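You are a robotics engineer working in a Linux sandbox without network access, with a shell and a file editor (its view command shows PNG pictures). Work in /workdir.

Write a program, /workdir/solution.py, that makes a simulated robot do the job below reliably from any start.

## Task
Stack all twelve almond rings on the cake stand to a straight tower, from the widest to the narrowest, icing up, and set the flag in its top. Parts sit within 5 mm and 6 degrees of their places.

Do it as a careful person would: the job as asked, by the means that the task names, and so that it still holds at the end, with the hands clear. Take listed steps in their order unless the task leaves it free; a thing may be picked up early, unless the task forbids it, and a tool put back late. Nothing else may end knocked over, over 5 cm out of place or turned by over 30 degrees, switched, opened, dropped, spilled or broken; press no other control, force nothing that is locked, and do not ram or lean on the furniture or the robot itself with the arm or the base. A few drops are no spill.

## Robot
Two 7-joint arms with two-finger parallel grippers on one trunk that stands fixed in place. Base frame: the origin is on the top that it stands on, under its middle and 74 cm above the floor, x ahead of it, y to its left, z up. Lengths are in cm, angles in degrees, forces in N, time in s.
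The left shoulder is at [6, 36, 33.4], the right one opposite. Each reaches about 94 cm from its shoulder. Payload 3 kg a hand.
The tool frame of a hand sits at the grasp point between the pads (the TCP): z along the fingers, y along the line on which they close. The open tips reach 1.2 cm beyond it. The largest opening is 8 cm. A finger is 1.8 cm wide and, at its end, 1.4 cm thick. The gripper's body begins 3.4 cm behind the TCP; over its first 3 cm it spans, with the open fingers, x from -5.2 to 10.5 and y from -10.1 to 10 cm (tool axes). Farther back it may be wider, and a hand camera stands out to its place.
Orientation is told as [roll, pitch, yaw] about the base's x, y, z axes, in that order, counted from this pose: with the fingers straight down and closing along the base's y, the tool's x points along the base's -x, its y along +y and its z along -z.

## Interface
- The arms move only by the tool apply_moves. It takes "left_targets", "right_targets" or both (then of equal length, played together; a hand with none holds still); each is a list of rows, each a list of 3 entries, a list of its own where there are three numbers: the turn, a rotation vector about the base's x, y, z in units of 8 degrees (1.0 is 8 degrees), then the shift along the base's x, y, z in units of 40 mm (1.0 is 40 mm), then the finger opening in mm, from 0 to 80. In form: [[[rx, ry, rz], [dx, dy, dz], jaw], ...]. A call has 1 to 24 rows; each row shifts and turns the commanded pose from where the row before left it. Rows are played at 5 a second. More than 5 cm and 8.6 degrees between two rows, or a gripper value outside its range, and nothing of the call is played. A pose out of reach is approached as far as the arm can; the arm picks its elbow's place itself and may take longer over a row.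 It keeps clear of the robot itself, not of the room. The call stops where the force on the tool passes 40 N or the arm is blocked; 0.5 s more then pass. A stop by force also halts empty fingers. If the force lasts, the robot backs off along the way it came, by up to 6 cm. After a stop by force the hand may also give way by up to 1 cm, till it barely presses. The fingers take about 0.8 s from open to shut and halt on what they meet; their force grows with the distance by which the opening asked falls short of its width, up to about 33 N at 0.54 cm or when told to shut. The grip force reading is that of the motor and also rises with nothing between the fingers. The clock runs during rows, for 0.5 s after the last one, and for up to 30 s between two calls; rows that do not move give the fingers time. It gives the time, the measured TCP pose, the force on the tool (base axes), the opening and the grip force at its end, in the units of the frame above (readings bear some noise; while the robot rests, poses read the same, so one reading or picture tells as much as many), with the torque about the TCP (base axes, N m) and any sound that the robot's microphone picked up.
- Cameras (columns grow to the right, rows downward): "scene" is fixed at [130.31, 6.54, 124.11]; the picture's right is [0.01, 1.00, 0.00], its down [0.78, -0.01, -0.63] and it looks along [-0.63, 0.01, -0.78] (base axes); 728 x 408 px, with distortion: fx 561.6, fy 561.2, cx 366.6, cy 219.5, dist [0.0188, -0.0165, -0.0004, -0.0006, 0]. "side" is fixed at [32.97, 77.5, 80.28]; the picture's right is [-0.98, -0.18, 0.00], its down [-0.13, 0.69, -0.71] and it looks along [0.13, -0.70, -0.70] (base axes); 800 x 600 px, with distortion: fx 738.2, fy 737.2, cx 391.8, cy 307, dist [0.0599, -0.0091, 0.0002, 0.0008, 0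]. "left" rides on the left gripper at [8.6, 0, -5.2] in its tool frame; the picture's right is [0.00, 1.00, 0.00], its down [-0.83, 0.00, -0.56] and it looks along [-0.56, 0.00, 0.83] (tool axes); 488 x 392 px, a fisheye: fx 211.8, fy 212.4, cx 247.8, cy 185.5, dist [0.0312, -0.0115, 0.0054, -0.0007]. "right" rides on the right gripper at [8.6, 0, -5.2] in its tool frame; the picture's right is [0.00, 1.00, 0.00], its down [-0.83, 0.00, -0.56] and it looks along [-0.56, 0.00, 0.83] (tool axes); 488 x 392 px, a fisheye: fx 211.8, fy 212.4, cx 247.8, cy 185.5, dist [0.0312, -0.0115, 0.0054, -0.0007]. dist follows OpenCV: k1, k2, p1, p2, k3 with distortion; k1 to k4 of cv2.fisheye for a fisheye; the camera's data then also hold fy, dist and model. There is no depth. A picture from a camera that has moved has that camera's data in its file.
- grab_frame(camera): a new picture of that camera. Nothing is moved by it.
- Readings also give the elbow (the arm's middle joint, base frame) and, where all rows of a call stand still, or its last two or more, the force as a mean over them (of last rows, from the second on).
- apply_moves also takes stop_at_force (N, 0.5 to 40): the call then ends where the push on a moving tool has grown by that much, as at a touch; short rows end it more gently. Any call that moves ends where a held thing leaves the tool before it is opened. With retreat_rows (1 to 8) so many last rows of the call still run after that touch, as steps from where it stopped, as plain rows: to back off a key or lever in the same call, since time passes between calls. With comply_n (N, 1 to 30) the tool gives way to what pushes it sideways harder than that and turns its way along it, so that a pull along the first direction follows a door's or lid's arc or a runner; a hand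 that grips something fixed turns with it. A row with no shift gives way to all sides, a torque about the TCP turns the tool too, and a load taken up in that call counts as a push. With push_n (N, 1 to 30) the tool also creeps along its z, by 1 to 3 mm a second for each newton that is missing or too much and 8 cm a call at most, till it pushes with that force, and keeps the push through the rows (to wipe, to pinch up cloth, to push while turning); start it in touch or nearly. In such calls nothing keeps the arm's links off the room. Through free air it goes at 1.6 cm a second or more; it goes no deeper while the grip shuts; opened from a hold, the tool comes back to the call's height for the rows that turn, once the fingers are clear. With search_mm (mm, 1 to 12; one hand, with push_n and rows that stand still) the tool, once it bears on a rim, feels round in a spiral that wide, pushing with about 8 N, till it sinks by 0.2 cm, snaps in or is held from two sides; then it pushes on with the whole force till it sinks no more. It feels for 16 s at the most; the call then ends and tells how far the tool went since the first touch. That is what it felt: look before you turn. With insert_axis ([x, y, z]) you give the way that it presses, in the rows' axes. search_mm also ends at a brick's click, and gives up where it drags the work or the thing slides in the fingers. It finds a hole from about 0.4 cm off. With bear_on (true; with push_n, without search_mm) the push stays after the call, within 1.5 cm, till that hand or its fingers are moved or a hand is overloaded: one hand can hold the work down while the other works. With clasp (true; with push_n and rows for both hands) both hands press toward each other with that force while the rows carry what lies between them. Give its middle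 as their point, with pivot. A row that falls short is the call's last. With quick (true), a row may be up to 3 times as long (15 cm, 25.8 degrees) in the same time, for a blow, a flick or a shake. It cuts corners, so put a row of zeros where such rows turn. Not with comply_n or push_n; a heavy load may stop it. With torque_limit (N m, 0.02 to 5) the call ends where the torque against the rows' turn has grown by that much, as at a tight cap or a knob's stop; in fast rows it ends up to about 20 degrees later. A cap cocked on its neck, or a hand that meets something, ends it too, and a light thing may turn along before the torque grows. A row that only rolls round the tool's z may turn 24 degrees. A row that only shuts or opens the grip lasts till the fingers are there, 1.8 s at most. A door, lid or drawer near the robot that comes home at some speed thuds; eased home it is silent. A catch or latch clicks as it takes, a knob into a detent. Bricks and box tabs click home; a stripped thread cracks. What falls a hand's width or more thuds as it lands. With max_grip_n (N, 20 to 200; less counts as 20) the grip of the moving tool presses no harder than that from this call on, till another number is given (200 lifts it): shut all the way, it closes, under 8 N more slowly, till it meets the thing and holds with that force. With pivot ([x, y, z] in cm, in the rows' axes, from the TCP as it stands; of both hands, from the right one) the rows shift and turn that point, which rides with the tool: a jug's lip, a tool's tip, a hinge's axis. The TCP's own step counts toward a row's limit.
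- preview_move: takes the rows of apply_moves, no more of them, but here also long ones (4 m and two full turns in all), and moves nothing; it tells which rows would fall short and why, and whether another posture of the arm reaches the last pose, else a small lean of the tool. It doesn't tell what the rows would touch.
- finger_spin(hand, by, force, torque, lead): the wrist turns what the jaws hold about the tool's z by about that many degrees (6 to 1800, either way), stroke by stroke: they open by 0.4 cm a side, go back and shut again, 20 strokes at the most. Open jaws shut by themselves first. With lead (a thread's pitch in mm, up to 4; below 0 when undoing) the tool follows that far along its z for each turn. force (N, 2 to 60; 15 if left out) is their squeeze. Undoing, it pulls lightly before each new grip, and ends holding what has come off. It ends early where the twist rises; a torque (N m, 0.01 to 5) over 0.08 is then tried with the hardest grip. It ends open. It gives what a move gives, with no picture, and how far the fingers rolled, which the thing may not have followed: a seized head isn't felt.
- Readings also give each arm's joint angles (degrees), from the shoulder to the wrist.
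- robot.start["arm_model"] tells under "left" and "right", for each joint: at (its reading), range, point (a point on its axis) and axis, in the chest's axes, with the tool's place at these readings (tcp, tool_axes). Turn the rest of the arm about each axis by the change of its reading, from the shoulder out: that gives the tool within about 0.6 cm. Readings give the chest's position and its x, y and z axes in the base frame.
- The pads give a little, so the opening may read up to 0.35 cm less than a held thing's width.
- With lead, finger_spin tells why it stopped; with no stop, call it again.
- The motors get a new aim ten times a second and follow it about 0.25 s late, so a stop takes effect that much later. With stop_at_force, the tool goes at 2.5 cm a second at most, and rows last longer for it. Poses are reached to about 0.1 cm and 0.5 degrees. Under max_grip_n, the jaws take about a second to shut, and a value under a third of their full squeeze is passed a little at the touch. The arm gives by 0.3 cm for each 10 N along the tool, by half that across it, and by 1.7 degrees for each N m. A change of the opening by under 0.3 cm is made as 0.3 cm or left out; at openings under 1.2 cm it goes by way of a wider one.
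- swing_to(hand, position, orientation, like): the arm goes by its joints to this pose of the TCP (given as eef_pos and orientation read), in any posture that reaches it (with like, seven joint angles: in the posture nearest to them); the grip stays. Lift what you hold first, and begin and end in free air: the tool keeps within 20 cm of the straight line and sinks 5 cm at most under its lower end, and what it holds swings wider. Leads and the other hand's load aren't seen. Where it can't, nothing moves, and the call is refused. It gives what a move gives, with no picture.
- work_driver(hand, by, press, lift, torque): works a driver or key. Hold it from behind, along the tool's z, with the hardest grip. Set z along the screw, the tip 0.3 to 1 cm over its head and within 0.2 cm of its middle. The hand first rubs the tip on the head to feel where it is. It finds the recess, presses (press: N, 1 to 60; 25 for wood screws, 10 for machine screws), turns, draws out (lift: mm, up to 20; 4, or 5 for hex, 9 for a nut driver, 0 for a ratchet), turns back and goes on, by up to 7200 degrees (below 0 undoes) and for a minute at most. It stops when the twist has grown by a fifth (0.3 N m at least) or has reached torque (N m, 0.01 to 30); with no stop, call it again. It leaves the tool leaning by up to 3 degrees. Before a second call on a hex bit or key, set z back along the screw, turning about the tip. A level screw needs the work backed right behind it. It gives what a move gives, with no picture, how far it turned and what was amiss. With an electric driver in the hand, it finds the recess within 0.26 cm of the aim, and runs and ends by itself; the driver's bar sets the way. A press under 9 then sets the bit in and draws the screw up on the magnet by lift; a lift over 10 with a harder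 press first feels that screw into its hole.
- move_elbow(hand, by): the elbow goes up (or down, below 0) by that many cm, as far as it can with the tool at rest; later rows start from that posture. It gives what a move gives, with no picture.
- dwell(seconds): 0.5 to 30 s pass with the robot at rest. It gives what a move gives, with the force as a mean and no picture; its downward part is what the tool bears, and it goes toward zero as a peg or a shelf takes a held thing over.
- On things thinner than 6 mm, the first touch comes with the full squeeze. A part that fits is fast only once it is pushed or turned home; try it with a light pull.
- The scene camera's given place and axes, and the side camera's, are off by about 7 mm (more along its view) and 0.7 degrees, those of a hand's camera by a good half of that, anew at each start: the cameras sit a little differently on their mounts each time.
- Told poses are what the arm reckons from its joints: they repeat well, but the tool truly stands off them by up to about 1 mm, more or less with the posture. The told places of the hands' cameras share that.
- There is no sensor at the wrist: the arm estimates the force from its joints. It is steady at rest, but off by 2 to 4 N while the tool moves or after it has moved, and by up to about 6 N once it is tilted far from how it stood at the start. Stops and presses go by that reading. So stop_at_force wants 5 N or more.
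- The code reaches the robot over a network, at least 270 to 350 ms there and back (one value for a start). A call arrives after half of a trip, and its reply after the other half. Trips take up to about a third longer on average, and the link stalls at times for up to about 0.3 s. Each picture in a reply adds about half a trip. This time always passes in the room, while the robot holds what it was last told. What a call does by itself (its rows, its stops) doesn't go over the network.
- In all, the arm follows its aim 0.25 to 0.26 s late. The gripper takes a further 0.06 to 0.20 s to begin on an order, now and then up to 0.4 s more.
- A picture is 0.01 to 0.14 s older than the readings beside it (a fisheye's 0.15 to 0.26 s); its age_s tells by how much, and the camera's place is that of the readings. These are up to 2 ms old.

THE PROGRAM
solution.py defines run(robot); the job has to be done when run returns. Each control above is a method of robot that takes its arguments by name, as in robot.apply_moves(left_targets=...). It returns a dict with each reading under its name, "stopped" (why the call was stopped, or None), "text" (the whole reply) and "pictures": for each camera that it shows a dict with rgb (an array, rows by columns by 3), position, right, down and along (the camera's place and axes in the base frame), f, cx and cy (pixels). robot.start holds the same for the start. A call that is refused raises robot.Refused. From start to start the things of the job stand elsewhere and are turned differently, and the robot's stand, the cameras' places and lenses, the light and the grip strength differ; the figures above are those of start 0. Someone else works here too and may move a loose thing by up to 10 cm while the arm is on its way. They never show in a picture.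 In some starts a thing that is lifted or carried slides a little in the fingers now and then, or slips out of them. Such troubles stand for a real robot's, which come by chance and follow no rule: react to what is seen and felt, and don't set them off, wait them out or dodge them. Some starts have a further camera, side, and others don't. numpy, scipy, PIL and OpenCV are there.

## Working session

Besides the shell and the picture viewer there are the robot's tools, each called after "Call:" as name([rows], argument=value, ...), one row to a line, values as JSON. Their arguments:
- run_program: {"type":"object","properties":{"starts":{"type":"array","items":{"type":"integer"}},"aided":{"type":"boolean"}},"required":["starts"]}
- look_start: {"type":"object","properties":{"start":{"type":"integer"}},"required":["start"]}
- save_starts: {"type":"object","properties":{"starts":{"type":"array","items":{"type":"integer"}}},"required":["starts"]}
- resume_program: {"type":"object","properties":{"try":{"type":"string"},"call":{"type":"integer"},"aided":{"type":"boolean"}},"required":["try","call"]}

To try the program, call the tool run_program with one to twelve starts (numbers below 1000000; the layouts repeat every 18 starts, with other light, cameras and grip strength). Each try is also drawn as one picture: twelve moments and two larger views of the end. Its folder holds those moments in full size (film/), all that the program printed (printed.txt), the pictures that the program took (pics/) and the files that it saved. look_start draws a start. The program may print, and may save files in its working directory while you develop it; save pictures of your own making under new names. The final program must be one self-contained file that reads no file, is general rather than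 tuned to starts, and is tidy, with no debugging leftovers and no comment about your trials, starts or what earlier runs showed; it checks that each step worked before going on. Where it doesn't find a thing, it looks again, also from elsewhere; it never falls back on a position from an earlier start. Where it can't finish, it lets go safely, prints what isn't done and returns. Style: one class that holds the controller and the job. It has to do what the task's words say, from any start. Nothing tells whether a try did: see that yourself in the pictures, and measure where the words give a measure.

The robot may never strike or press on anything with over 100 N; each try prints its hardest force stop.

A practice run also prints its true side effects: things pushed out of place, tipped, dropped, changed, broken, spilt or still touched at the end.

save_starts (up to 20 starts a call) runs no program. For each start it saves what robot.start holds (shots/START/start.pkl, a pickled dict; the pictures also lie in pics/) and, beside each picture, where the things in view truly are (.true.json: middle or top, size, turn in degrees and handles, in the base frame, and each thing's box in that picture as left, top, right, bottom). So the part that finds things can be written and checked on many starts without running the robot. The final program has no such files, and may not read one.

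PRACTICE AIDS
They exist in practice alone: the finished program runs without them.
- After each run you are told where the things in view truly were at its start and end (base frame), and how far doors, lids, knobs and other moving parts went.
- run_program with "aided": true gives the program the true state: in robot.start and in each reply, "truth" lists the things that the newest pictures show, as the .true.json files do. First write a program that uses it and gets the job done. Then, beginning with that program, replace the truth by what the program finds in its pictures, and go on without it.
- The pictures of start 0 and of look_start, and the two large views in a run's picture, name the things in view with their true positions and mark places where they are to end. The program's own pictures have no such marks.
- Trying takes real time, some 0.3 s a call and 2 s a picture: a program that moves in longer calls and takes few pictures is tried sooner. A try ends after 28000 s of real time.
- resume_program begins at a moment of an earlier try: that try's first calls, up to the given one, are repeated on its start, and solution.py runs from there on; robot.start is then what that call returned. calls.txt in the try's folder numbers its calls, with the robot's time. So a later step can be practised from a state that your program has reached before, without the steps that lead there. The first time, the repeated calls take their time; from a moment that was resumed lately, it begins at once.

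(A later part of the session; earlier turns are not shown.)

Call:
run_program(starts=[1100,1101,1102,1103,1104,1105,1106,1107,1108,1109,1110,1111], aided=false)

```text
start 1100: the program ran to its end; ended at 547 s after 356 calls; force stops 0; side effects: none; picture: runs/086_start1100/film.png
truly, at the start (base frame, cm): china cake stand middle [37.8, 6.5, 1.7], turned 43.0 degrees; almond ring middle [10.5, -18.1, 1.1], turned 52.0 degrees; almond ring middle [61.8, 35.1, 1.1], turned 79.0 degrees; almond ring middle [30.2, -15.4, 1.1], turned 126.0 degrees; almond ring middle [61.4, 15.4, 1.1], turned 153.0 degrees; almond ring middle [72.9, 24.8, 1.1], turned -170.0 degrees; almond ring middle [18.9, -4.9, 1.1], turned -123.0 degrees; almond ring middle [49.9, 27.1, 1.1], turned -96.0 degrees; almond ring middle [21.3, -29.2, 1.1], turned -49.0 degrees; almond ring middle [10.5, -18.1, 1.1], turned -12.0 degrees; almond ring middle [61.8, 35.1, 1.1], turned 15.0 degrees; almond ring middle [30.2, -15.4, 1.1], turned 62.0 degrees; almond ring middle [61.4, 15.4, 1.1], turned 89.0 degrees; marzipan top with flag middle [52.7, 18.1, 4.2], turned 52.0 degrees; almond ring tray middle [61.0, 25.2, 0.7], turned 42.0 degrees; almond ring sheet middle [19.9, -16.9, 0.4], turned 52.0 degrees
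truly, at the end (base frame, cm): china cake stand middle [37.8, 6.5, 1.7], turned 43.0 degrees; almond ring middle [37.9, 6.5, 4.1], turned 94.0 degrees; almond ring middle [37.8, 6.5, 5.4], turned 37.0 degrees; almond ring middle [37.9, 6.5, 6.7], turned 139.0 degrees; almond ring middle [37.8, 6.5, 8.0], turned 134.0 degrees; almond ring middle [37.8, 6.6, 9.3], turned 154.0 degrees; almond ring middle [37.8, 6.5, 10.5], turned -80.0 degrees; almond ring middle [37.8, 6.4, 11.8], turned -119.0 degrees; almond ring middle [37.8, 6.5, 13.1], turned -18.0 degrees; almond ring middle [37.8, 6.4, 14.4], turned 30.0 degrees; almond ring middle [37.8, 6.5, 15.7], turned -30.0 degrees; almond ring middle [37.8, 6.5, 17.0], turned 87.0 degrees; almond ring middle [37.8, 6.5, 18.3], turned 70.0 degrees; marzipan top with flag middle [39.2, 7.2, 21.8], turned 28.0 degrees; almond ring sheet middle [19.9, -16.9, 0.4], turned 52.0 degrees
truly, parts that move: pink cake box left front ear turns from 90 (shut) to 0 (open) degrees: -0 at the start, -0 to -0 on the way, -0 at the end; pink cake box right front ear turns from 90 (shut) to 0 (open) degrees: -0 at the start, -0 to -0 on the way, -0 at the end
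The 14.0 cm ring is 0.06 cm and 0.3 degrees off its place.
The 14.0 cm ring is 0.04 cm and 0.3 degrees off its place.
The 13.2 cm ring is 0.05 cm and 0.3 degrees off its place.
The 13.2 cm ring is 0.04 cm and 0.4 degrees off its place.
The 12.4 cm ring is 0.07 cm and 0.3 degrees off its place.
The 12.4 cm ring is 0.08 cm and 0.4 degrees off its place.
The 12.4 cm ring is 0.06 cm and 0.4 degrees off its place.
The 11.6 cm ring is 0.08 cm and 0.3 degrees off its place.
The 11.6 cm ring is 0.04 cm and 0.4 degrees off its place.
The 10.8 cm ring is 0.06 cm and 0.5 degrees off its place.
The 10.8 cm ring is 0.06 cm and 0.5 degrees off its place.
The 10.0 cm ring is 0.04 cm and 0.3 degrees off its place.
The 10.0 cm ring is 0.05 cm and 0.6 degrees off its place.
The 9.2 cm ring is 0.12 cm and 0.3 degrees off its place.
The 9.2 cm ring is 0.06 cm and 0.1 degrees off its place.
The 8.4 cm ring is 0.07 cm and 0.5 degrees off its place.
The 8.4 cm ring is 0.07 cm and 0.3 degrees off its place.
The 7.6 cm ring is 0.12 cm and 0.6 degrees off its place.
The 7.6 cm ring is 0.11 cm and 0.8 degrees off its place.
The 6.8 cm ring is 0.06 cm and 0.6 degrees off its place.
The 6.8 cm ring is 0.02 cm and 0.4 degrees off its place.
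The 6.0 cm ring is 0.06 cm and 0.9 degrees off its place.
The 6.0 cm ring is 0.04 cm and 1.4 degrees off its place.
The 5.2 cm ring is 0.07 cm and 0.7 degrees off its place.
The flag is 24.57 cm and 0.6 degrees off its place.
The 5.2 cm ring is 0.04 cm and 0.6 degrees off its place.
The flag is 0.23 cm and 1.1 degrees off its place.
The tower stands and the flag is set.

start 1101: the program ran to its end; ended at 515 s after 324 calls; force stops 0; side effects: none; picture: runs/086_start1101/film.png
truly, at the start (base frame, cm): china cake stand middle [37.1, 6.7, 1.7], turned 45.0 degrees; almond ring middle [9.3, -14.8, 1.1], turned 48.0 degrees; almond ring middle [60.9, 35.9, 1.1], turned 75.0 degrees; almond ring middle [29.2, -13.4, 1.1], turned 122.0 degrees; almond ring middle [59.1, 16.3, 1.1], turned 149.0 degrees; almond ring middle [71.1, 24.9, 1.1], turned -174.0 degrees; almond ring middle [18.6, -2.2, 1.1], turned -127.0 degrees; almond ring middle [48.4, 28.8, 1.1], turned -100.0 degrees; almond ring middle [19.4, -24.9, 1.1], turned 165.0 degrees; almond ring middle [9.3, -14.8, 1.1], turned -16.0 degrees; almond ring middle [60.9, 35.9, 1.1], turned 11.0 degrees; almond ring middle [29.2, -13.4, 1.1], turned 58.0 degrees; almond ring middle [59.1, 16.3, 1.1], turned 85.0 degrees; marzipan top with flag middle [50.5, 19.7, 4.2], turned 48.0 degrees; almond ring tray middle [59.3, 26.1, 0.7], turned 38.0 degrees
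truly, at the end (base frame, cm): china cake stand middle [37.1, 6.7, 1.7], turned 45.0 degrees; almond ring middle [37.2, 6.7, 4.1], turned 110.0 degrees; almond ring middle [37.1, 6.7, 5.4], turned 34.0 degrees; almond ring middle [37.2, 6.8, 6.7], turned 144.0 degrees; almond ring middle [37.1, 6.8, 8.0], turned 134.0 degrees; almond ring middle [37.1, 6.7, 9.3], turned 146.0 degrees; almond ring middle [37.1, 6.8, 10.5], turned -91.0 degrees; almond ring middle [37.1, 6.7, 11.8], turned -133.0 degrees; almond ring middle [37.1, 6.7, 13.1], turned 174.0 degrees; almond ring middle [37.1, 6.7, 14.4], turned 27.0 degrees; almond ring middle [37.1, 6.7, 15.7], turned -35.0 degrees; almond ring middle [37.1, 6.7, 17.0], turned 72.0 degrees; almond ring middle [37.1, 6.7, 18.3], turned 55.0 degrees; marzipan top with flag middle [38.4, 7.4, 21.8], turned 30.0 degrees; almond ring sheet middle [18.8, -14.2, 0.4], turned 48.0 degrees
The 14.0 cm ring is 0.12 cm and 0.3 degrees off its place.
The 14.0 cm ring is 0.05 cm and 0.4 degrees off its place.
The 13.2 cm ring is 0.09 cm and 0.4 degrees off its place.
The 13.2 cm ring is 0.05 cm and 0.5 degrees off its place.
The 12.4 cm ring is 0.12 cm and 0.4 degrees off its place.
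The 12.4 cm ring is 0.12 cm and 0.4 degrees off its place.
The 11.6 cm ring is 0.07 cm and 0.1 degrees off its place.
The 11.6 cm ring is 0.06 cm and 0.4 degrees off its place.
The 10.8 cm ring is 0.13 cm and 0.3 degrees off its place.
The 10.8 cm ring is 0.05 cm and 0.5 degrees off its place.
The 10.0 cm ring is 0.06 cm and 0.2 degrees off its place.
The 10.0 cm ring is 0.10 cm and 0.5 degrees off its place.
The 9.2 cm ring is 0.06 cm and 0.1 degrees off its place.
The 9.2 cm ring is 0.04 cm and 0.6 degrees off its place.
The 8.4 cm ring is 0.07 cm and 0.6 degrees off its place.
The 8.4 cm ring is 0.03 cm and 0.5 degrees off its place.
The 7.6 cm ring is 0.07 cm and 0.4 degrees off its place.
The 7.6 cm ring is 0.05 cm and 0.8 degrees off its place.
The 6.8 cm ring is 0.05 cm and 0.4 degrees off its place.
The 6.8 cm ring is 0.09 cm and 1.1 degrees off its place.
The 6.0 cm ring is 0.15 cm and 0.8 degrees off its place.
The 6.0 cm ring is 0.08 cm and 2.0 degrees off its place.
The 5.2 cm ring is 0.08 cm and 0.9 degrees off its place.
The flag is 24.48 cm and 0.6 degrees off its place.
The 5.2 cm ring is 0.03 cm and 0.8 degrees off its place.
The flag is 0.21 cm and 1.5 degrees off its place.
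The tower stands and the flag is set.

start 1102: the program ran to its end; ended at 481 s after 320 calls; force stops 0; side effects: none; picture: runs/086_start1102/film.png
truly, at the start (base frame, cm): china cake stand middle [37.9, 6.4, 1.7], turned 50.0 degrees; almond ring middle [8.6, -15.4, 1.1], turned 48.0 degrees; almond ring middle [60.0, 36.7, 1.1], turned 81.0 degrees; almond ring middle [28.5, -13.9, 1.1], turned 122.0 degrees; almond ring middle [60.4, 17.1, 1.1], turned 155.0 degrees; almond ring middle [71.5, 27.0, 1.1], turned -168.0 degrees; almond ring middle [17.8, -2.7, 1.1], turned -127.0 degrees; almond ring middle [48.4, 28.3, 1.1], turned -94.0 degrees; almond ring middle [18.8, -29.2, 1.1], turned 118.0 degrees; almond ring middle [8.6, -15.4, 1.1], turned -16.0 degrees; almond ring middle [60.0, 36.7, 1.1], turned 17.0 degrees; almond ring middle [28.5, -13.9, 1.1], turned 58.0 degrees; almond ring middle [60.4, 17.1, 1.1], turned 91.0 degrees; marzipan top with flag middle [51.6, 19.5, 4.2], turned 54.0 degrees; almond ring tray middle [59.6, 26.9, 0.7], turned 44.0 degrees
truly, at the end (base frame, cm): china cake stand middle [37.9, 6.4, 1.7], turned 50.0 degrees; almond ring middle [38.0, 6.3, 4.1], turned 101.0 degrees; almond ring middle [37.9, 6.4, 5.4], turned 37.0 degrees; almond ring middle [37.9, 6.4, 6.7], turned 139.0 degrees; almond ring middle [37.9, 6.3, 8.0], turned 133.0 degrees; almond ring middle [37.9, 6.3, 9.3], turned 154.0 degrees; almond ring middle [37.8, 6.4, 10.5], turned -92.0 degrees; almond ring middle [37.9, 6.3, 11.8], turned -119.0 degrees; almond ring middle [37.8, 6.3, 13.1], turned 148.0 degrees; almond ring middle [37.8, 6.3, 14.4], turned 23.0 degrees; almond ring middle [37.9, 6.3,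 15.7], turned -29.0 degrees; almond ring middle [37.8, 6.3, 17.0], turned 90.0 degrees; almond ring middle [37.9, 6.4, 18.3], turned 70.0 degrees; marzipan top with flag middle [39.0, 7.5, 21.8], turned 44.0 degrees; almond ring sheet middle [18.0, -14.8, 0.4], turned 48.0 degrees
The 14.0 cm ring is 0.12 cm and 0.3 degrees off its place.
The 14.0 cm ring is 0.07 cm and 0.3 degrees off its place.
The 13.2 cm ring is 0.09 cm and 0.3 degrees off its place.
The 13.2 cm ring is 0.04 cm and 0.4 degrees off its place.
The 12.4 cm ring is 0.05 cm and 0.4 degrees off its place.
The 12.4 cm ring is 0.08 cm and 0.4 degrees off its place.
The 11.6 cm ring is 0.06 cm and 0.3 degrees off its place.
The 11.6 cm ring is 0.05 cm and 0.4 degrees off its place.
The 10.8 cm ring is 0.10 cm and 0.5 degrees off its place.
The 10.8 cm ring is 0.11 cm and 0.5 degrees off its place.
The 10.0 cm ring is 0.06 cm and 0.3 degrees off its place.
The 10.0 cm ring is 0.11 cm and 0.5 degrees off its place.
The 9.2 cm ring is 0.05 cm and 0.3 degrees off its place.
The 9.2 cm ring is 0.04 cm and 0.2 degrees off its place.
The 8.4 cm ring is 0.09 cm and 0.4 degrees off its place.
The 8.4 cm ring is 0.05 cm and 0.5 degrees off its place.
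The 7.6 cm ring is 0.14 cm and 0.5 degrees off its place.
The 7.6 cm ring is 0.08 cm and 0.9 degrees off its place.
The 6.8 cm ring is 0.04 cm and 0.6 degrees off its place.
The 6.8 cm ring is 0.10 cm and 0.6 degrees off its place.
The 6.0 cm ring is 0.11 cm and 0.5 degrees off its place.
The 6.0 cm ring is 0.11 cm and 1.6 degrees off its place.
The 5.2 cm ring is 0.12 cm and 1.1 degrees off its place.
The flag is 24.63 cm and 0.6 degrees off its place.
The 5.2 cm ring is 0.14 cm and 0.4 degrees off its place.
The flag is 0.16 cm and 0.7 degrees off its place.
The tower stands and the flag is set.

start 1103: the program ran to its end; ended at 473 s after 317 calls; force stops 0; side effects: none; picture: runs/086_start1103/film.png
truly, at the start (base frame, cm): china cake stand middle [36.3, 5.8, 1.7], turned 46.0 degrees; almond ring middle [10.1, -17.7, 1.1], turned 46.0 degrees; almond ring middle [57.8, 37.4, 1.1], turned 87.0 degrees; almond ring middle [30.0, -16.9, 1.1], turned 120.0 degrees; almond ring middle [60.4, 17.9, 1.1], turned 161.0 degrees; almond ring middle [70.3, 28.9, 1.1], turned -162.0 degrees; almond ring middle [19.7, -5.4, 1.1], turned -129.0 degrees; almond ring middle [47.3, 27.7, 1.1], turned -88.0 degrees; almond ring middle [19.8, -29.8, 1.1], turned -55.0 degrees; almond ring middle [10.1, -17.7, 1.1], turned -18.0 degrees; almond ring middle [57.8, 37.4, 1.1], turned 23.0 degrees; almond ring middle [30.0, -16.9, 1.1], turned 56.0 degrees; almond ring middle [60.4, 17.9, 1.1], turned 97.0 degrees; marzipan top with flag middle [51.3, 19.3, 4.2], turned 60.0 degrees; almond ring tray middle [58.5, 27.5, 0.7], turned 50.0 degrees
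truly, at the end (base frame, cm): china cake stand middle [36.3, 5.8, 1.7], turned 46.0 degrees; almond ring middle [36.3, 5.8, 4.1], turned 80.0 degrees; almond ring middle [36.3, 5.8, 5.4], turned 42.0 degrees; almond ring middle [36.3, 5.8, 6.7], turned 140.0 degrees; almond ring middle [36.4, 5.9, 8.0], turned 133.0 degrees; almond ring middle [36.3, 5.8, 9.3], turned 160.0 degrees; almond ring middle [36.3, 5.8, 10.5], turned -102.0 degrees; almond ring middle [36.3, 5.7, 11.8], turned -118.0 degrees; almond ring middle [36.2, 5.7, 13.1], turned -27.0 degrees; almond ring middle [36.3, 5.7, 14.4], turned 23.0 degrees; almond ring middle [36.2, 5.8, 15.7], turned -20.0 degrees; almond ring middle [36.3, 5.7, 17.0], turned 82.0 degrees; almond ring middle [36.3, 5.9, 18.3], turned 70.0 degrees; marzipan top with flag middle [37.4, 6.9, 21.8], turned 44.0 degrees; almond ring tray middle [58.5, 27.5, 0.7], turned 50.0 degrees; almond ring sheet middle [19.5, -17.4, 0.4], turned 46.0 degrees
The 14.0 cm ring is 0.05 cm and 0.3 degrees off its place.
The 14.0 cm ring is 0.07 cm and 0.3 degrees off its place.
The 13.2 cm ring is 0.07 cm and 0.1 degrees off its place.
The 13.2 cm ring is 0.05 cm and 0.4 degrees off its place.
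The 12.4 cm ring is 0.09 cm and 0.3 degrees off its place.
The 12.4 cm ring is 0.07 cm and 0.4 degrees off its place.
The 11.6 cm ring is 0.14 cm and 0.2 degrees off its place.
The 11.6 cm ring is 0.12 cm and 0.4 degrees off its place.
The 10.8 cm ring is 0.04 cm and 0.4 degrees off its place.
The 10.8 cm ring is 0.02 cm and 0.5 degrees off its place.
The 10.0 cm ring is 0.11 cm and 0.4 degrees off its place.
The 10.0 cm ring is 0.05 cm and 0.3 degrees off its place.
The 9.2 cm ring is 0.11 cm and 0.3 degrees off its place.
The 9.2 cm ring is 0.04 cm and 0.2 degrees off its place.
The 8.4 cm ring is 0.10 cm and 0.7 degrees off its place.
The 8.4 cm ring is 0.12 cm and 0.3 degrees off its place.
The 7.6 cm ring is 0.12 cm and 0.7 degrees off its place.
The 7.6 cm ring is 0.10 cm and 0.7 degrees off its place.
The 6.8 cm ring is 0.09 cm and 0.6 degrees off its place.
The 6.8 cm ring is 0.12 cm and 0.4 degrees off its place.
The 6.0 cm ring is 0.08 cm and 0.8 degrees off its place.
The 6.0 cm ring is 0.03 cm and 1.3 degrees off its place.
The 5.2 cm ring is 0.13 cm and 1.0 degrees off its place.
The flag is 25.60 cm and 0.8 degrees off its place.
The 5.2 cm ring is 0.10 cm and 1.0 degrees off its place.
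The flag is 0.35 cm and 0.9 degrees off its place.
The tower stands and the flag is set.

start 1104: the program ran to its end; ended at 518 s after 328 calls; force stops 0; side effects: none; picture: runs/086_start1104/film.png
truly, at the start (base frame, cm): china cake stand middle [37.1, 6.7, 1.7], turned 45.0 degrees; almond ring middle [8.8, -15.1, 1.1], turned 47.0 degrees; almond ring middle [57.5, 37.3, 1.1], turned 90.0 degrees; almond ring middle [28.8, -13.9, 1.1], turned 121.0 degrees; almond ring middle [61.1, 17.9, 1.1], turned 164.0 degrees; almond ring middle [70.4, 29.4, 1.1], turned -159.0 degrees; almond ring middle [17.0, -2.4, 1.1], turned 62.0 degrees; almond ring middle [47.4, 27.1, 1.1], turned -85.0 degrees; almond ring middle [18.8, -27.0, 1.1], turned -54.0 degrees; almond ring middle [8.8, -15.1, 1.1], turned -17.0 degrees; almond ring middle [57.5, 37.3, 1.1], turned 26.0 degrees; almond ring middle [28.8, -13.9, 1.1], turned 57.0 degrees; almond ring middle [61.1, 17.9, 1.1], turned 100.0 degrees; marzipan top with flag middle [51.9, 18.9, 4.2], turned 63.0 degrees; almond ring tray middle [58.7, 27.4, 0.7], turned 53.0 degrees
truly, at the end (base frame, cm): china cake stand middle [37.1, 6.7, 1.7], turned 45.0 degrees; almond ring middle [37.1, 6.6, 4.1], turned 77.0 degrees; almond ring middle [37.1, 6.6, 5.4], turned 43.0 degrees; almond ring middle [37.1, 6.7, 6.7], turned 145.0 degrees; almond ring middle [37.2, 6.6, 8.0], turned 147.0 degrees; almond ring middle [37.2, 6.6, 9.3], turned 161.0 degrees; almond ring middle [37.1, 6.7, 10.5], turned 105.0 degrees; almond ring middle [37.1, 6.7, 11.8], turned -120.0 degrees; almond ring middle [37.2, 6.6, 13.1], turned -21.0 degrees; almond ring middle [37.1, 6.7, 14.4], turned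 33.0 degrees; almond ring middle [37.2, 6.6, 15.7], turned -20.0 degrees; almond ring middle [37.2, 6.7, 17.0], turned 82.0 degrees; almond ring middle [37.1, 6.8, 18.3], turned 70.0 degrees; marzipan top with flag middle [38.3, 7.9, 21.8], turned 43.0 degrees; almond ring sheet middle [18.3, -14.6, 0.4], turned 47.0 degrees
The 14.0 cm ring is 0.12 cm and 0.3 degrees off its place.
The 14.0 cm ring is 0.13 cm and 0.2 degrees off its place.
The 13.2 cm ring is 0.13 cm and 0.1 degrees off its place.
The 13.2 cm ring is 0.10 cm and 0.4 degrees off its place.
The 12.4 cm ring is 0.06 cm and 0.3 degrees off its place.
The 12.4 cm ring is 0.06 cm and 0.4 degrees off its place.
The 11.6 cm ring is 0.13 cm and 0.2 degrees off its place.
The 11.6 cm ring is 0.09 cm and 0.3 degrees off its place.
The 10.8 cm ring is 0.11 cm and 0.2 degrees off its place.
The 10.8 cm ring is 0.16 cm and 0.4 degrees off its place.
The 10.0 cm ring is 0.10 cm and 0.3 degrees off its place.
The 10.0 cm ring is 0.07 cm and 0.4 degrees off its place.
The 9.2 cm ring is 0.09 cm and 0.3 degrees off its place.
The 9.2 cm ring is 0.07 cm and 0.3 degrees off its place.
The 8.4 cm ring is 0.13 cm and 0.5 degrees off its place.
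The 8.4 cm ring is 0.11 cm and 0.6 degrees off its place.
The 7.6 cm ring is 0.09 cm and 0.3 degrees off its place.
The 7.6 cm ring is 0.06 cm and 0.7 degrees off its place.
The 6.8 cm ring is 0.15 cm and 0.5 degrees off its place.
The 6.8 cm ring is 0.12 cm and 0.7 degrees off its place.
The 6.0 cm ring is 0.14 cm and 0.8 degrees off its place.
The 6.0 cm ring is 0.14 cm and 1.2 degrees off its place.
The 5.2 cm ring is 0.07 cm and 0.5 degrees off its place.
The flag is 24.88 cm and 1.0 degrees off its place.
The 5.2 cm ring is 0.18 cm and 0.8 degrees off its place.
The flag is 0.18 cm and 0.0 degrees off its place.
The tower stands and the flag is set.

start 1105: the program ran to its end; ended at 555 s after 350 calls; force stops 0; side effects: none; picture: runs/086_start1105/film.png
truly, at the start (base frame, cm): china cake stand middle [38.4, 6.0, 1.7], turned 48.0 degrees; almond ring middle [9.2, -13.2, 1.1], turned 45.0 degrees; almond ring middle [58.7, 35.3, 1.1], turned 90.0 degrees; almond ring middle [29.1, -12.9, 1.1], turned 119.0 degrees; almond ring middle [62.0, 15.9, 1.1], turned 164.0 degrees; almond ring middle [71.5, 27.3, 1.1], turned -159.0 degrees; almond ring middle [19.2, -1.1, 1.1], turned -130.0 degrees; almond ring middle [48.5, 25.3, 1.1], turned -85.0 degrees; almond ring middle [18.1, -28.1, 1.1], turned -19.0 degrees; almond ring middle [9.2, -13.2, 1.1], turned -19.0 degrees; almond ring middle [58.7, 35.3, 1.1], turned 26.0 degrees; almond ring middle [29.1, -12.9, 1.1], turned 55.0 degrees; almond ring middle [62.0, 15.9, 1.1], turned 100.0 degrees; marzipan top with flag middle [52.9, 17.0, 4.2], turned 63.0 degrees; almond ring tray middle [59.8, 25.5, 0.7], turned 53.0 degrees
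truly, at the end (base frame, cm): china cake stand middle [38.4, 6.0, 1.7], turned 48.0 degrees; almond ring middle [38.4, 6.0, 4.1], turned 97.0 degrees; almond ring middle [38.4, 6.0, 5.4], turned 48.0 degrees; almond ring middle [38.4, 6.0, 6.7], turned 136.0 degrees; almond ring middle [38.4, 5.9, 8.0], turned 147.0 degrees; almond ring middle [38.4, 6.0, 9.3], turned 162.0 degrees; almond ring middle [38.4, 6.0, 10.5], turned -67.0 degrees; almond ring middle [38.3, 5.9, 11.8], turned -120.0 degrees; almond ring middle [38.3, 5.9, 13.1], turned -33.0 degrees; almond ring middle [38.3, 5.9, 14.4], turned 53.0 degrees; almond ring middle [38.3, 5.9, 15.7], turned -9.0 degrees; almond ring middle [38.4, 5.9, 17.0], turned 90.0 degrees; almond ring middle [38.3, 5.9, 18.3], turned 130.0 degrees; marzipan top with flag middle [39.5, 7.0, 21.8], turned 44.0 degrees; almond ring sheet middle [18.7, -13.1, 0.4], turned 45.0 degrees; almond ring tray middle [59.8, 25.5, 0.7], turned 53.0 degrees
truly, parts that move: pink cake box left front ear turns from 90 (shut) to 0 (open) degrees: -0 at the start, -0 to -0 on the way, -0 at the end; pink cake box right front ear turns from 90 (shut) to 0 (open) degrees: -0 at the start, -0 to -0 on the way, -0 at the end
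The 14.0 cm ring is 0.02 cm and 0.2 degrees off its place.
The 14.0 cm ring is 0.02 cm and 0.4 degrees off its place.
The 13.2 cm ring is 0.03 cm and 0.3 degrees off its place.
The 13.2 cm ring is 0.05 cm and 0.5 degrees off its place.
The 12.4 cm ring is 0.09 cm and 0.3 degrees off its place.
The 12.4 cm ring is 0.05 cm and 0.3 degrees off its place.
The 11.6 cm ring is 0.06 cm and 0.3 degrees off its place.
The 11.6 cm ring is 0.04 cm and 0.5 degrees off its place.
The 10.8 cm ring is 0.12 cm and 0.4 degrees off its place.
The 10.8 cm ring is 0.10 cm and 0.3 degrees off its place.
The 10.0 cm ring is 0.09 cm and 0.2 degrees off its place.
The 10.0 cm ring is 0.08 cm and 0.5 degrees off its place.
The 9.2 cm ring is 0.10 cm and 0.2 degrees off its place.
Setback: the move was cut short (stopped in row 7 (left hand): the held thing left the tool; the commanded pose is now the measured one).
The 9.2 cm ring is 0.14 cm and 0.6 degrees off its place.
The 9.2 cm ring is 0.02 cm and 0.6 degrees off its place.
The 8.4 cm ring is 0.06 cm and 0.3 degrees off its place.
The 8.4 cm ring is 0.08 cm and 0.6 degrees off its place.
The 7.6 cm ring is 0.11 cm and 0.2 degrees off its place.
The 7.6 cm ring is 0.03 cm and 0.9 degrees off its place.
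The 6.8 cm ring is 0.09 cm and 0.5 degrees off its place.
The 6.8 cm ring is 0.05 cm and 1.0 degrees off its place.
The 6.0 cm ring is 0.15 cm and 0.4 degrees off its place.
The 6.0 cm ring is 0.15 cm and 0.7 degrees off its place.
The 5.2 cm ring is 0.11 cm and 0.6 degrees off its place.
The flag is 24.33 cm and 0.6 degrees off its place.
The 5.2 cm ring is 0.08 cm and 0.4 degrees off its place.
The flag is 0.14 cm and 0.4 degrees off its place.
The tower stands and the flag is set.

start 1106: the program ran to its end; ended at 491 s after 315 calls; force stops 0; side effects: none; picture: runs/086_start1106/film.png
truly, at the start (base frame, cm): china cake stand middle [37.1, 6.7, 1.7], turned 45.0 degrees; almond ring middle [9.1, -16.1, 1.1], turned 51.0 degrees; almond ring middle [63.4, 34.4, 1.1], turned 69.0 degrees; almond ring middle [28.9, -13.7, 1.1], turned 125.0 degrees; almond ring middle [59.8, 15.1, 1.1], turned 143.0 degrees; almond ring middle [72.6, 22.5, 1.1], turned -180.0 degrees; almond ring middle [17.8, -3.0, 1.1], turned -124.0 degrees; almond ring middle [50.3, 28.5, 1.1], turned -106.0 degrees; almond ring middle [19.3, -24.2, 1.1], turned 148.0 degrees; almond ring middle [9.1, -16.1, 1.1], turned -13.0 degrees; almond ring middle [63.4, 34.4, 1.1], turned 5.0 degrees; almond ring middle [28.9, -13.7, 1.1], turned 61.0 degrees; almond ring middle [59.8, 15.1, 1.1], turned 79.0 degrees; marzipan top with flag middle [51.6, 19.2, 4.2], turned 42.0 degrees; almond ring tray middle [60.9, 24.8, 0.7], turned 32.0 degrees
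truly, at the end (base frame, cm): china cake stand middle [37.1, 6.7, 1.7], turned 45.0 degrees; almond ring middle [37.1, 6.8, 4.1], turned 70.0 degrees; almond ring middle [37.2, 6.7, 5.4], turned 29.0 degrees; almond ring middle [37.1, 6.7, 6.7], turned 145.0 degrees; almond ring middle [37.1, 6.7, 8.0], turned 119.0 degrees; almond ring middle [37.1, 6.7, 9.3], turned 139.0 degrees; almond ring middle [37.0, 6.7, 10.5], turned -88.0 degrees; almond ring middle [37.1, 6.7, 11.8], turned -136.0 degrees; almond ring middle [37.2, 6.7, 13.1], turned 156.0 degrees; almond ring middle [37.1, 6.6, 14.4], turned 30.0 degrees; almond ring middle [37.2, 6.7, 15.7], turned -40.0 degrees; almond ring middle [37.1, 6.6, 17.0], turned 87.0 degrees; almond ring middle [37.1, 6.6, 18.3], turned 55.0 degrees; marzipan top with flag middle [38.4, 7.4, 21.8], turned 30.0 degrees; almond ring sheet middle [18.5, -15.0, 0.4], turned 51.0 degrees
The 14.0 cm ring is 0.06 cm and 0.2 degrees off its place.
The 14.0 cm ring is 0.08 cm and 0.3 degrees off its place.
The 13.2 cm ring is 0.06 cm and 0.2 degrees off its place.
The 13.2 cm ring is 0.04 cm and 0.2 degrees off its place.
The 12.4 cm ring is 0.05 cm and 0.2 degrees off its place.
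The 12.4 cm ring is 0.06 cm and 0.3 degrees off its place.
The 11.6 cm ring is 0.03 cm and 0.3 degrees off its place.
The 11.6 cm ring is 0.06 cm and 0.4 degrees off its place.
The 10.8 cm ring is 0.02 cm and 0.3 degrees off its place.
The 10.8 cm ring is 0.07 cm and 0.3 degrees off its place.
The 10.0 cm ring is 0.10 cm and 0.3 degrees off its place.
The 10.0 cm ring is 0.07 cm and 0.5 degrees off its place.
The 9.2 cm ring is 0.05 cm and 0.3 degrees off its place.
The 9.2 cm ring is 0.06 cm and 0.2 degrees off its place.
The 8.4 cm ring is 0.06 cm and 0.6 degrees off its place.
The 8.4 cm ring is 0.07 cm and 0.8 degrees off its place.
The 7.6 cm ring is 0.07 cm and 0.6 degrees off its place.
The 7.6 cm ring is 0.04 cm and 0.9 degrees off its place.
The 6.8 cm ring is 0.04 cm and 0.6 degrees off its place.
The 6.8 cm ring is 0.13 cm and 0.4 degrees off its place.
The 6.0 cm ring is 0.06 cm and 0.3 degrees off its place.
The 6.0 cm ring is 0.06 cm and 1.7 degrees off its place.
The 5.2 cm ring is 0.08 cm and 0.6 degrees off its place.
The flag is 24.73 cm and 1.2 degrees off its place.
The 5.2 cm ring is 0.22 cm and 0.3 degrees off its place.
The flag is 0.24 cm and 2.3 degrees off its place.
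The tower stands and the flag is set.

start 1107: the program ran to its end; ended at 515 s after 326 calls; force stops 0; side effects: none; picture: runs/086_start1107/film.png
truly, at the start (base frame, cm): china cake stand middle [38.9, 6.6, 1.7], turned 51.0 degrees; almond ring middle [11.1, -17.5, 1.1], turned 49.0 degrees; almond ring middle [59.3, 37.1, 1.1], turned 90.0 degrees; almond ring middle [30.9, -15.8, 1.1], turned 123.0 degrees; almond ring middle [62.8, 17.7, 1.1], turned 164.0 degrees; almond ring middle [72.1, 29.2, 1.1], turned -159.0 degrees; almond ring middle [20.1, -4.7, 1.1], turned -126.0 degrees; almond ring middle [49.2, 26.9, 1.1], turned -85.0 degrees; almond ring middle [23.2, -29.5, 1.1], turned -141.0 degrees; almond ring middle [11.1, -17.5, 1.1], turned -15.0 degrees; almond ring middle [59.3, 37.1, 1.1], turned 26.0 degrees; almond ring middle [30.9, -15.8, 1.1], turned 59.0 degrees; almond ring middle [62.8, 17.7, 1.1], turned 100.0 degrees; marzipan top with flag middle [53.7, 18.7, 4.2], turned 63.0 degrees; almond ring tray middle [60.4, 27.2, 0.7], turned 53.0 degrees
truly, at the end (base frame, cm): china cake stand middle [38.9, 6.6, 1.7], turned 51.0 degrees; almond ring middle [39.0, 6.6, 4.1], turned 95.0 degrees; almond ring middle [38.9, 6.6, 5.4], turned 52.0 degrees; almond ring middle [38.9, 6.6, 6.7], turned 151.0 degrees; almond ring middle [38.8, 6.6, 8.0], turned 132.0 degrees; almond ring middle [38.9, 6.6, 9.3], turned 162.0 degrees; almond ring middle [39.0, 6.6, 10.5], turned -92.0 degrees; almond ring middle [38.9, 6.6, 11.8], turned -114.0 degrees; almond ring middle [38.9, 6.6, 13.1], turned -111.0 degrees; almond ring middle [38.9, 6.6, 14.4], turned 18.0 degrees; almond ring middle [38.9, 6.6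, 15.7], turned -15.0 degrees; almond ring middle [39.0, 6.6, 17.0], turned 88.0 degrees; almond ring middle [38.9, 6.5, 18.3], turned 75.0 degrees; marzipan top with flag middle [38.5, 4.9, 21.8], turned -104.0 degrees; almond ring tray middle [60.5, 27.2, 0.7], turned 53.0 degrees
The 14.0 cm ring is 0.09 cm and 0.3 degrees off its place.
The 14.0 cm ring is 0.07 cm and 0.2 degrees off its place.
The 13.2 cm ring is 0.09 cm and 0.3 degrees off its place.
The 13.2 cm ring is 0.07 cm and 0.4 degrees off its place.
The 12.4 cm ring is 0.05 cm and 0.4 degrees off its place.
The 11.6 cm ring is 0.16 cm and 0.2 degrees off its place.
The 11.6 cm ring is 0.10 cm and 0.4 degrees off its place.
The 10.8 cm ring is 0.04 cm and 0.5 degrees off its place.
The 10.8 cm ring is 0.04 cm and 0.6 degrees off its place.
The 10.0 cm ring is 0.06 cm and 0.4 degrees off its place.
The 10.0 cm ring is 0.09 cm and 0.7 degrees off its place.
The 9.2 cm ring is 0.06 cm and 0.5 degrees off its place.
The 9.2 cm ring is 0.04 cm and 0.6 degrees off its place.
The 8.4 cm ring is 0.08 cm and 0.7 degrees off its place.
The 8.4 cm ring is 0.07 cm and 0.8 degrees off its place.
The 7.6 cm ring is 0.09 cm and 0.5 degrees off its place.
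The 7.6 cm ring is 0.03 cm and 1.0 degrees off its place.
The 6.8 cm ring is 0.10 cm and 0.5 degrees off its place.
The 6.8 cm ring is 0.04 cm and 0.9 degrees off its place.
The 6.0 cm ring is 0.11 cm and 0.8 degrees off its place.
The 6.0 cm ring is 0.05 cm and 0.5 degrees off its place.
The 5.2 cm ring is 0.12 cm and 0.5 degrees off its place.
The flag is 24.75 cm and 95.2 degrees off its place.
The flag is 0.08 cm and 2.5 degrees off its place.
The tower stands and the flag is set.

start 1108: the program ran to its end; ended at 624 s after 400 calls; force stops 0; side effects: none; picture: runs/086_start1108/film.png
truly, at the start (base frame, cm): china cake stand middle [37.1, 6.7, 1.7], turned 45.0 degrees; almond ring middle [9.5, -16.1, 1.1], turned 50.0 degrees; almond ring middle [58.3, 35.0, 1.1], turned 92.0 degrees; almond ring middle [29.3, -14.0, 1.1], turned 124.0 degrees; almond ring middle [62.6, 15.8, 1.1], turned 166.0 degrees; almond ring middle [71.5, 27.7, 1.1], turned -157.0 degrees; almond ring middle [18.3, -3.1, 1.1], turned -125.0 degrees; almond ring middle [48.6, 24.5, 1.1], turned -83.0 degrees; almond ring middle [18.5, -29.1, 1.1], turned -116.0 degrees; almond ring middle [9.5, -16.1, 1.1], turned -14.0 degrees; almond ring middle [58.3, 35.0, 1.1], turned 28.0 degrees; almond ring middle [29.3, -14.0, 1.1], turned 60.0 degrees; almond ring middle [62.6, 15.8, 1.1], turned 102.0 degrees; marzipan top with flag middle [53.4, 16.5, 4.2], turned 65.0 degrees; almond ring tray middle [59.8, 25.3, 0.7], turned 55.0 degrees
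truly, at the end (base frame, cm): china cake stand middle [37.1, 6.7, 1.7], turned 45.0 degrees; almond ring middle [37.1, 6.7, 4.1], turned 100.0 degrees; almond ring middle [37.1, 6.8, 5.4], turned 48.0 degrees; almond ring middle [37.1, 6.7, 6.7], turned 141.0 degrees; almond ring middle [37.1, 6.7, 8.0], turned 141.0 degrees; almond ring middle [37.1, 6.6, 9.3], turned 160.0 degrees; almond ring middle [37.1, 6.7, 10.5], turned -67.0 degrees; almond ring middle [37.1, 6.7, 11.8], turned -105.0 degrees; almond ring middle [37.1, 6.6, 13.1], turned -80.0 degrees; almond ring middle [37.2, 6.7, 14.4], turned 25.0 degrees; almond ring middle [37.1, 6.7, 15.7], turned -14.0 degrees; almond ring middle [37.1, 6.7, 17.0], turned 88.0 degrees; almond ring middle [37.2, 6.7, 18.3], turned 85.0 degrees; marzipan top with flag middle [53.4, 16.5, 4.2], turned 65.0 degrees; almond ring tray middle [59.8, 25.3, 0.7], turned 55.0 degrees
The 14.0 cm ring is 0.08 cm and 0.1 degrees off its place.
The 14.0 cm ring is 0.05 cm and 0.1 degrees off its place.
The 13.2 cm ring is 0.05 cm and 0.2 degrees off its place.
The 13.2 cm ring is 0.07 cm and 0.3 degrees off its place.
The 12.4 cm ring is 0.05 cm and 0.3 degrees off its place.
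The 12.4 cm ring is 0.09 cm and 0.5 degrees off its place.
The 11.6 cm ring is 0.12 cm and 0.3 degrees off its place.
The 11.6 cm ring is 0.06 cm and 0.6 degrees off its place.
The 10.8 cm ring is 0.10 cm and 0.4 degrees off its place.
The 10.8 cm ring is 0.09 cm and 0.5 degrees off its place.
The 10.0 cm ring is 0.08 cm and 0.1 degrees off its place.
The 10.0 cm ring is 0.06 cm and 0.5 degrees off its place.
The 9.2 cm ring is 0.06 cm and 0.3 degrees off its place.
The 9.2 cm ring is 0.08 cm and 0.3 degrees off its place.
The 8.4 cm ring is 0.10 cm and 0.5 degrees off its place.
The 8.4 cm ring is 0.10 cm and 0.7 degrees off its place.
The 7.6 cm ring is 0.06 cm and 0.7 degrees off its place.
The 7.6 cm ring is 0.07 cm and 0.8 degrees off its place.
The 6.8 cm ring is 0.06 cm and 0.5 degrees off its place.
The 6.8 cm ring is 0.07 cm and 0.6 degrees off its place.
The 6.0 cm ring is 0.10 cm and 0.5 degrees off its place.
The 6.0 cm ring is 0.08 cm and 1.5 degrees off its place.
The 5.2 cm ring is 0.04 cm and 0.8 degrees off its place.
The flag is 24.80 cm and 0.8 degrees off its place.
Setback: the flag isn't in the fingers.
Setback: the flag isn't in the fingers.
The 5.2 cm ring is 0.07 cm and 0.7 degrees off its place.
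The flag is 25.18 cm and 5.2 degrees off its place.
Setback: the flag isn't where it was.
The 5.2 cm ring is 0.08 cm and 1.3 degrees off its place.
The flag is 24.83 cm and 0.6 degrees off its place.
Setback: the flag isn't where it was.
The 5.2 cm ring is 0.09 cm and 0.0 degrees off its place.
The flag is 26.10 cm and 2.0 degrees off its place.
Setback: the flag isn't where it was.
The 5.2 cm ring is 0.07 cm and 1.1 degrees off its place.
The flag is 25.67 cm and 3.1 degrees off its place.
Setback: the flag isn't where it was.
The 5.2 cm ring is 0.10 cm and 1.4 degrees off its place.
Setback: the flag couldn't be made out.
The 5.2 cm ring is 0.07 cm and 1.3 degrees off its place.
The flag is 24.85 cm and 0.8 degrees off its place.
Setback: the flag isn't where it was.
Not done: 0 rings aren't stacked, and the flag isn't set.

start 1109: the program ran to its end; ended at 552 s after 341 calls; force stops 0; side effects: none; picture: runs/086_start1109/film.png
truly, at the start (base frame, cm): china cake stand middle [38.3, 5.6, 1.7], turned -129.0 degrees; almond ring middle [9.6, -17.4, 1.1], turned 49.0 degrees; almond ring middle [62.6, 36.3, 1.1], turned 74.0 degrees; almond ring middle [29.5, -15.4, 1.1], turned 123.0 degrees; almond ring middle [60.6, 16.8, 1.1], turned 148.0 degrees; almond ring middle [72.8, 25.2, 1.1], turned -175.0 degrees; almond ring middle [18.6, -4.5, 1.1], turned -126.0 degrees; almond ring middle [50.1, 29.4, 1.1], turned -101.0 degrees; almond ring middle [21.4, -28.2, 1.1], turned 28.0 degrees; almond ring middle [9.6, -17.4, 1.1], turned -15.0 degrees; almond ring middle [62.6, 36.3, 1.1], turned 10.0 degrees; almond ring middle [29.5, -15.4, 1.1], turned 59.0 degrees; almond ring middle [60.6, 16.8, 1.1], turned 84.0 degrees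; marzipan top with flag middle [52.2, 20.2, 4.2], turned 47.0 degrees; almond ring tray middle [61.0, 26.6, 0.7], turned 37.0 degrees
truly, at the end (base frame, cm): china cake stand middle [38.3, 5.6, 1.7], turned -129.0 degrees; almond ring middle [38.3, 5.6, 4.1], turned 79.0 degrees; almond ring middle [38.3, 5.5, 5.4], turned 36.0 degrees; almond ring middle [38.3, 5.5, 6.7], turned 147.0 degrees; almond ring middle [38.2, 5.6, 8.0], turned 118.0 degrees; almond ring middle [38.3, 5.5, 9.3], turned 146.0 degrees; almond ring middle [38.2, 5.7, 10.5], turned -87.0 degrees; almond ring middle [38.2, 5.5, 11.8], turned -134.0 degrees; almond ring middle [38.2, 5.5, 13.1], turned 57.0 degrees; almond ring middle [38.3, 5.5, 14.4], turned 27.0 degrees; almond ring middle [38.2, 5.4, 15.7], turned -31.0 degrees; almond ring middle [38.3, 5.5, 17.0], turned 82.0 degrees; almond ring middle [38.2, 5.6, 18.3], turned 55.0 degrees; marzipan top with flag middle [39.6, 6.3, 21.8], turned 25.0 degrees; almond ring sheet middle [19.1, -16.5, 0.4], turned 49.0 degrees
truly, parts that move: pink cake box front wall turns from 90 (shut) to 0 (open) degrees: 0 at the start, 0 to 0 on the way, 0 at the end
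The 14.0 cm ring is 0.06 cm and 0.3 degrees off its place.
The 14.0 cm ring is 0.07 cm and 0.5 degrees off its place.
The 14.0 cm ring is 0.08 cm and 0.5 degrees off its place.
The 13.2 cm ring is 0.15 cm and 0.3 degrees off its place.
The 13.2 cm ring is 0.06 cm and 0.5 degrees off its place.
The 12.4 cm ring is 0.11 cm and 0.6 degrees off its place.
The 12.4 cm ring is 0.09 cm and 0.3 degrees off its place.
The 11.6 cm ring is 0.10 cm and 0.2 degrees off its place.
The 11.6 cm ring is 0.14 cm and 0.5 degrees off its place.
The 11.6 cm ring is 0.11 cm and 0.6 degrees off its place.
The 10.8 cm ring is 0.10 cm and 0.4 degrees off its place.
The 10.8 cm ring is 0.10 cm and 0.4 degrees off its place.
The 10.0 cm ring is 0.07 cm and 0.3 degrees off its place.
The 10.0 cm ring is 0.11 cm and 0.3 degrees off its place.
The 9.2 cm ring is 0.16 cm and 0.5 degrees off its place.
The 9.2 cm ring is 0.09 cm and 0.3 degrees off its place.
The 8.4 cm ring is 0.08 cm and 0.5 degrees off its place.
The 8.4 cm ring is 0.07 cm and 0.1 degrees off its place.
The 7.6 cm ring is 0.14 cm and 0.8 degrees off its place.
The 7.6 cm ring is 0.08 cm and 0.9 degrees off its place.
The 6.8 cm ring is 0.18 cm and 0.7 degrees off its place.
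The 6.8 cm ring is 0.10 cm and 0.7 degrees off its place.
The 6.0 cm ring is 0.16 cm and 0.5 degrees off its place.
The 6.0 cm ring is 0.09 cm and 1.3 degrees off its place.
The 5.2 cm ring is 0.14 cm and 0.8 degrees off its place.
The flag is 25.51 cm and 0.8 degrees off its place.
The 5.2 cm ring is 0.21 cm and 0.7 degrees off its place.
The flag is 0.28 cm and 1.9 degrees off its place.
The tower stands and the flag is set.

start 1110: the program ran to its end; ended at 530 s after 343 calls; force stops 0; side effects: none; picture: runs/086_start1110/film.png
truly, at the start (base frame, cm): china cake stand middle [36.0, -12.7, 1.7], turned 129.0 degrees; almond ring middle [60.3, -39.9, 1.1], turned 130.0 degrees; almond ring middle [9.6, 11.9, 1.1], turned 175.0 degrees; almond ring middle [61.6, -20.0, 1.1], turned -156.0 degrees; almond ring middle [29.2, 13.4, 1.1], turned -111.0 degrees; almond ring middle [18.7, 23.9, 1.1], turned -74.0 degrees; almond ring middle [49.0, -29.0, 1.1], turned -45.0 degrees; almond ring middle [18.8, 0.8, 1.1], turned 0.0 degrees; almond ring middle [72.1, -29.9, 1.1], turned 127.0 degrees; almond ring middle [60.3, -39.9, 1.1], turned 66.0 degrees; almond ring middle [9.6, 11.9, 1.1], turned 111.0 degrees; almond ring middle [61.6, -20.0, 1.1], turned 140.0 degrees; almond ring middle [29.2, 13.4, 1.1], turned -175.0 degrees; marzipan top with flag middle [27.4, 4.5, 4.2], turned 148.0 degrees; almond ring sheet middle [60.9, -30.4, 0.4], turned 130.0 degrees
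truly, at the end (base frame, cm): china cake stand middle [36.0, -12.7, 1.7], turned 129.0 degrees; almond ring middle [35.9, -12.7, 4.1], turned 164.0 degrees; almond ring middle [36.0, -12.7, 5.4], turned 150.0 degrees; almond ring middle [36.0, -12.7, 6.7], turned 132.0 degrees; almond ring middle [36.1, -12.7, 8.0], turned -138.0 degrees; almond ring middle [36.0, -12.7, 9.3], turned -91.0 degrees; almond ring middle [36.0, -12.7, 10.5], turned -22.0 degrees; almond ring middle [36.0, -12.7, 11.8], turned -10.0 degrees; almond ring middle [36.0, -12.7, 13.1], turned 124.0 degrees; almond ring middle [36.0, -12.7, 14.4], turned 111.0 degrees; almond ring middle [35.9, -12.7, 15.7], turned 51.0 degrees; almond ring middle [35.9, -12.7, 17.0], turned 164.0 degrees; almond ring middle [35.9, -12.7, 18.3], turned 110.0 degrees; marzipan top with flag middle [35.1, -11.3, 21.8], turned 120.0 degrees; almond ring sheet middle [60.9, -30.4, 0.4], turned 130.0 degrees
The 14.0 cm ring is 0.08 cm and 0.3 degrees off its place.
The 14.0 cm ring is 0.05 cm and 0.4 degrees off its place.
The 13.2 cm ring is 0.06 cm and 0.4 degrees off its place.
The 13.2 cm ring is 0.04 cm and 0.4 degrees off its place.
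The 12.4 cm ring is 0.06 cm and 0.3 degrees off its place.
The 12.4 cm ring is 0.04 cm and 0.4 degrees off its place.
The 11.6 cm ring is 0.11 cm and 0.3 degrees off its place.
The 11.6 cm ring is 0.12 cm and 0.4 degrees off its place.
The 10.8 cm ring is 0.09 cm and 0.4 degrees off its place.
The 10.8 cm ring is 0.08 cm and 0.5 degrees off its place.
The 10.0 cm ring is 0.08 cm and 0.4 degrees off its place.
The 10.0 cm ring is 0.07 cm and 0.7 degrees off its place.
The 9.2 cm ring is 0.06 cm and 0.4 degrees off its place.
The 9.2 cm ring is 0.06 cm and 0.7 degrees off its place.
The 8.4 cm ring is 0.10 cm and 0.4 degrees off its place.
The 8.4 cm ring is 0.06 cm and 0.8 degrees off its place.
The 7.6 cm ring is 0.05 cm and 0.6 degrees off its place.
The 7.6 cm ring is 0.12 cm and 0.7 degrees off its place.
The 6.8 cm ring is 0.10 cm and 0.8 degrees off its place.
The 6.8 cm ring is 0.12 cm and 1.1 degrees off its place.
The 6.0 cm ring is 0.04 cm and 1.0 degrees off its place.
The 6.0 cm ring is 0.12 cm and 0.5 degrees off its place.
The 5.2 cm ring is 0.06 cm and 0.8 degrees off its place.
The flag is 24.89 cm and 0.6 degrees off its place.
The 5.2 cm ring is 0.12 cm and 0.2 degrees off its place.
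The flag is 0.17 cm and 1.3 degrees off its place.
The tower stands and the flag is set.

start 1111: the program ran to its end; ended at 504 s after 331 calls; force stops 0; side effects: none; picture: runs/086_start1111/film.png
truly, at the start (base frame, cm): china cake stand middle [36.2, 11.7, 1.7], turned 46.0 degrees; almond ring middle [7.5, -15.7, 1.1], turned 50.0 degrees; almond ring middle [58.5, 38.2, 1.1], turned 84.0 degrees; almond ring middle [27.3, -13.5, 1.1], turned 124.0 degrees; almond ring middle [59.9, 18.5, 1.1], turned 158.0 degrees; almond ring middle [70.4, 29.0, 1.1], turned -165.0 degrees; almond ring middle [16.2, -2.7, 1.1], turned -125.0 degrees; almond ring middle [46.1, 28.1, 1.1], turned -52.0 degrees; almond ring middle [18.0, -27.1, 1.1], turned -51.0 degrees; almond ring middle [7.5, -15.7, 1.1], turned -14.0 degrees; almond ring middle [58.5, 38.2, 1.1], turned 20.0 degrees; almond ring middle [27.3, -13.5, 1.1], turned 60.0 degrees; almond ring middle [59.9, 18.5, 1.1], turned 94.0 degrees; marzipan top with flag middle [51.0, 20.5, 4.2], turned 57.0 degrees; almond ring tray middle [58.6, 28.3, 0.7], turned 47.0 degrees; almond ring sheet middle [16.9, -14.7, 0.4], turned 50.0 degrees
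truly, at the end (base frame, cm): china cake stand middle [36.2, 11.7, 1.7], turned 46.0 degrees; almond ring middle [36.2, 11.7, 4.1], turned 95.0 degrees; almond ring middle [36.1, 11.8, 5.4], turned 49.0 degrees; almond ring middle [36.2, 11.8, 6.7], turned 149.0 degrees; almond ring middle [36.2, 11.7, 8.0], turned 143.0 degrees; almond ring middle [36.1, 11.7, 9.3], turned 170.0 degrees; almond ring middle [36.1, 11.7, 10.5], turned -87.0 degrees; almond ring middle [36.1, 11.7, 11.8], turned -80.0 degrees; almond ring middle [36.1, 11.8, 13.1], turned -82.0 degrees; almond ring middle [36.1, 11.7, 14.4], turned 5.0 degrees; almond ring middle [36.1, 11.7, 15.7], turned -25.0 degrees; almond ring middle [36.2, 11.7, 17.0], turned 92.0 degrees; almond ring middle [36.1, 11.8, 18.3], turned 70.0 degrees; marzipan top with flag middle [37.3, 12.9, 21.8], turned 45.0 degrees; almond ring tray middle [58.6, 28.3, 0.7], turned 47.0 degrees
The 14.0 cm ring is 0.07 cm and 0.4 degrees off its place.
The 14.0 cm ring is 0.06 cm and 0.4 degrees off its place.
The 13.2 cm ring is 0.06 cm and 0.4 degrees off its place.
The 13.2 cm ring is 0.04 cm and 0.3 degrees off its place.
The 12.4 cm ring is 0.09 cm and 0.3 degrees off its place.
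The 12.4 cm ring is 0.16 cm and 0.4 degrees off its place.
The 11.6 cm ring is 0.10 cm and 0.4 degrees off its place.
The 11.6 cm ring is 0.04 cm and 0.6 degrees off its place.
The 10.8 cm ring is 0.04 cm and 0.6 degrees off its place.
The 10.8 cm ring is 0.04 cm and 0.6 degrees off its place.
The 10.0 cm ring is 0.08 cm and 0.5 degrees off its place.
The 10.0 cm ring is 0.06 cm and 0.7 degrees off its place.
The 9.2 cm ring is 0.07 cm and 0.4 degrees off its place.
The 9.2 cm ring is 0.10 cm and 0.4 degrees off its place.
The 8.4 cm ring is 0.08 cm and 0.7 degrees off its place.
The 8.4 cm ring is 0.10 cm and 0.8 degrees off its place.
The 7.6 cm ring is 0.04 cm and 0.7 degrees off its place.
The 7.6 cm ring is 0.05 cm and 0.8 degrees off its place.
The 6.8 cm ring is 0.03 cm and 0.8 degrees off its place.
The 6.8 cm ring is 0.05 cm and 1.0 degrees off its place.
The 6.0 cm ring is 0.09 cm and 1.0 degrees off its place.
The 6.0 cm ring is 0.02 cm and 1.7 degrees off its place.
The 5.2 cm ring is 0.08 cm and 1.0 degrees off its place.
The flag is 23.71 cm and 0.7 degrees off its place.
The 5.2 cm ring is 0.04 cm and 0.1 degrees off its place.
The flag is 0.42 cm and 1.1 degrees off its place.
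The tower stands and the flag is set.
```

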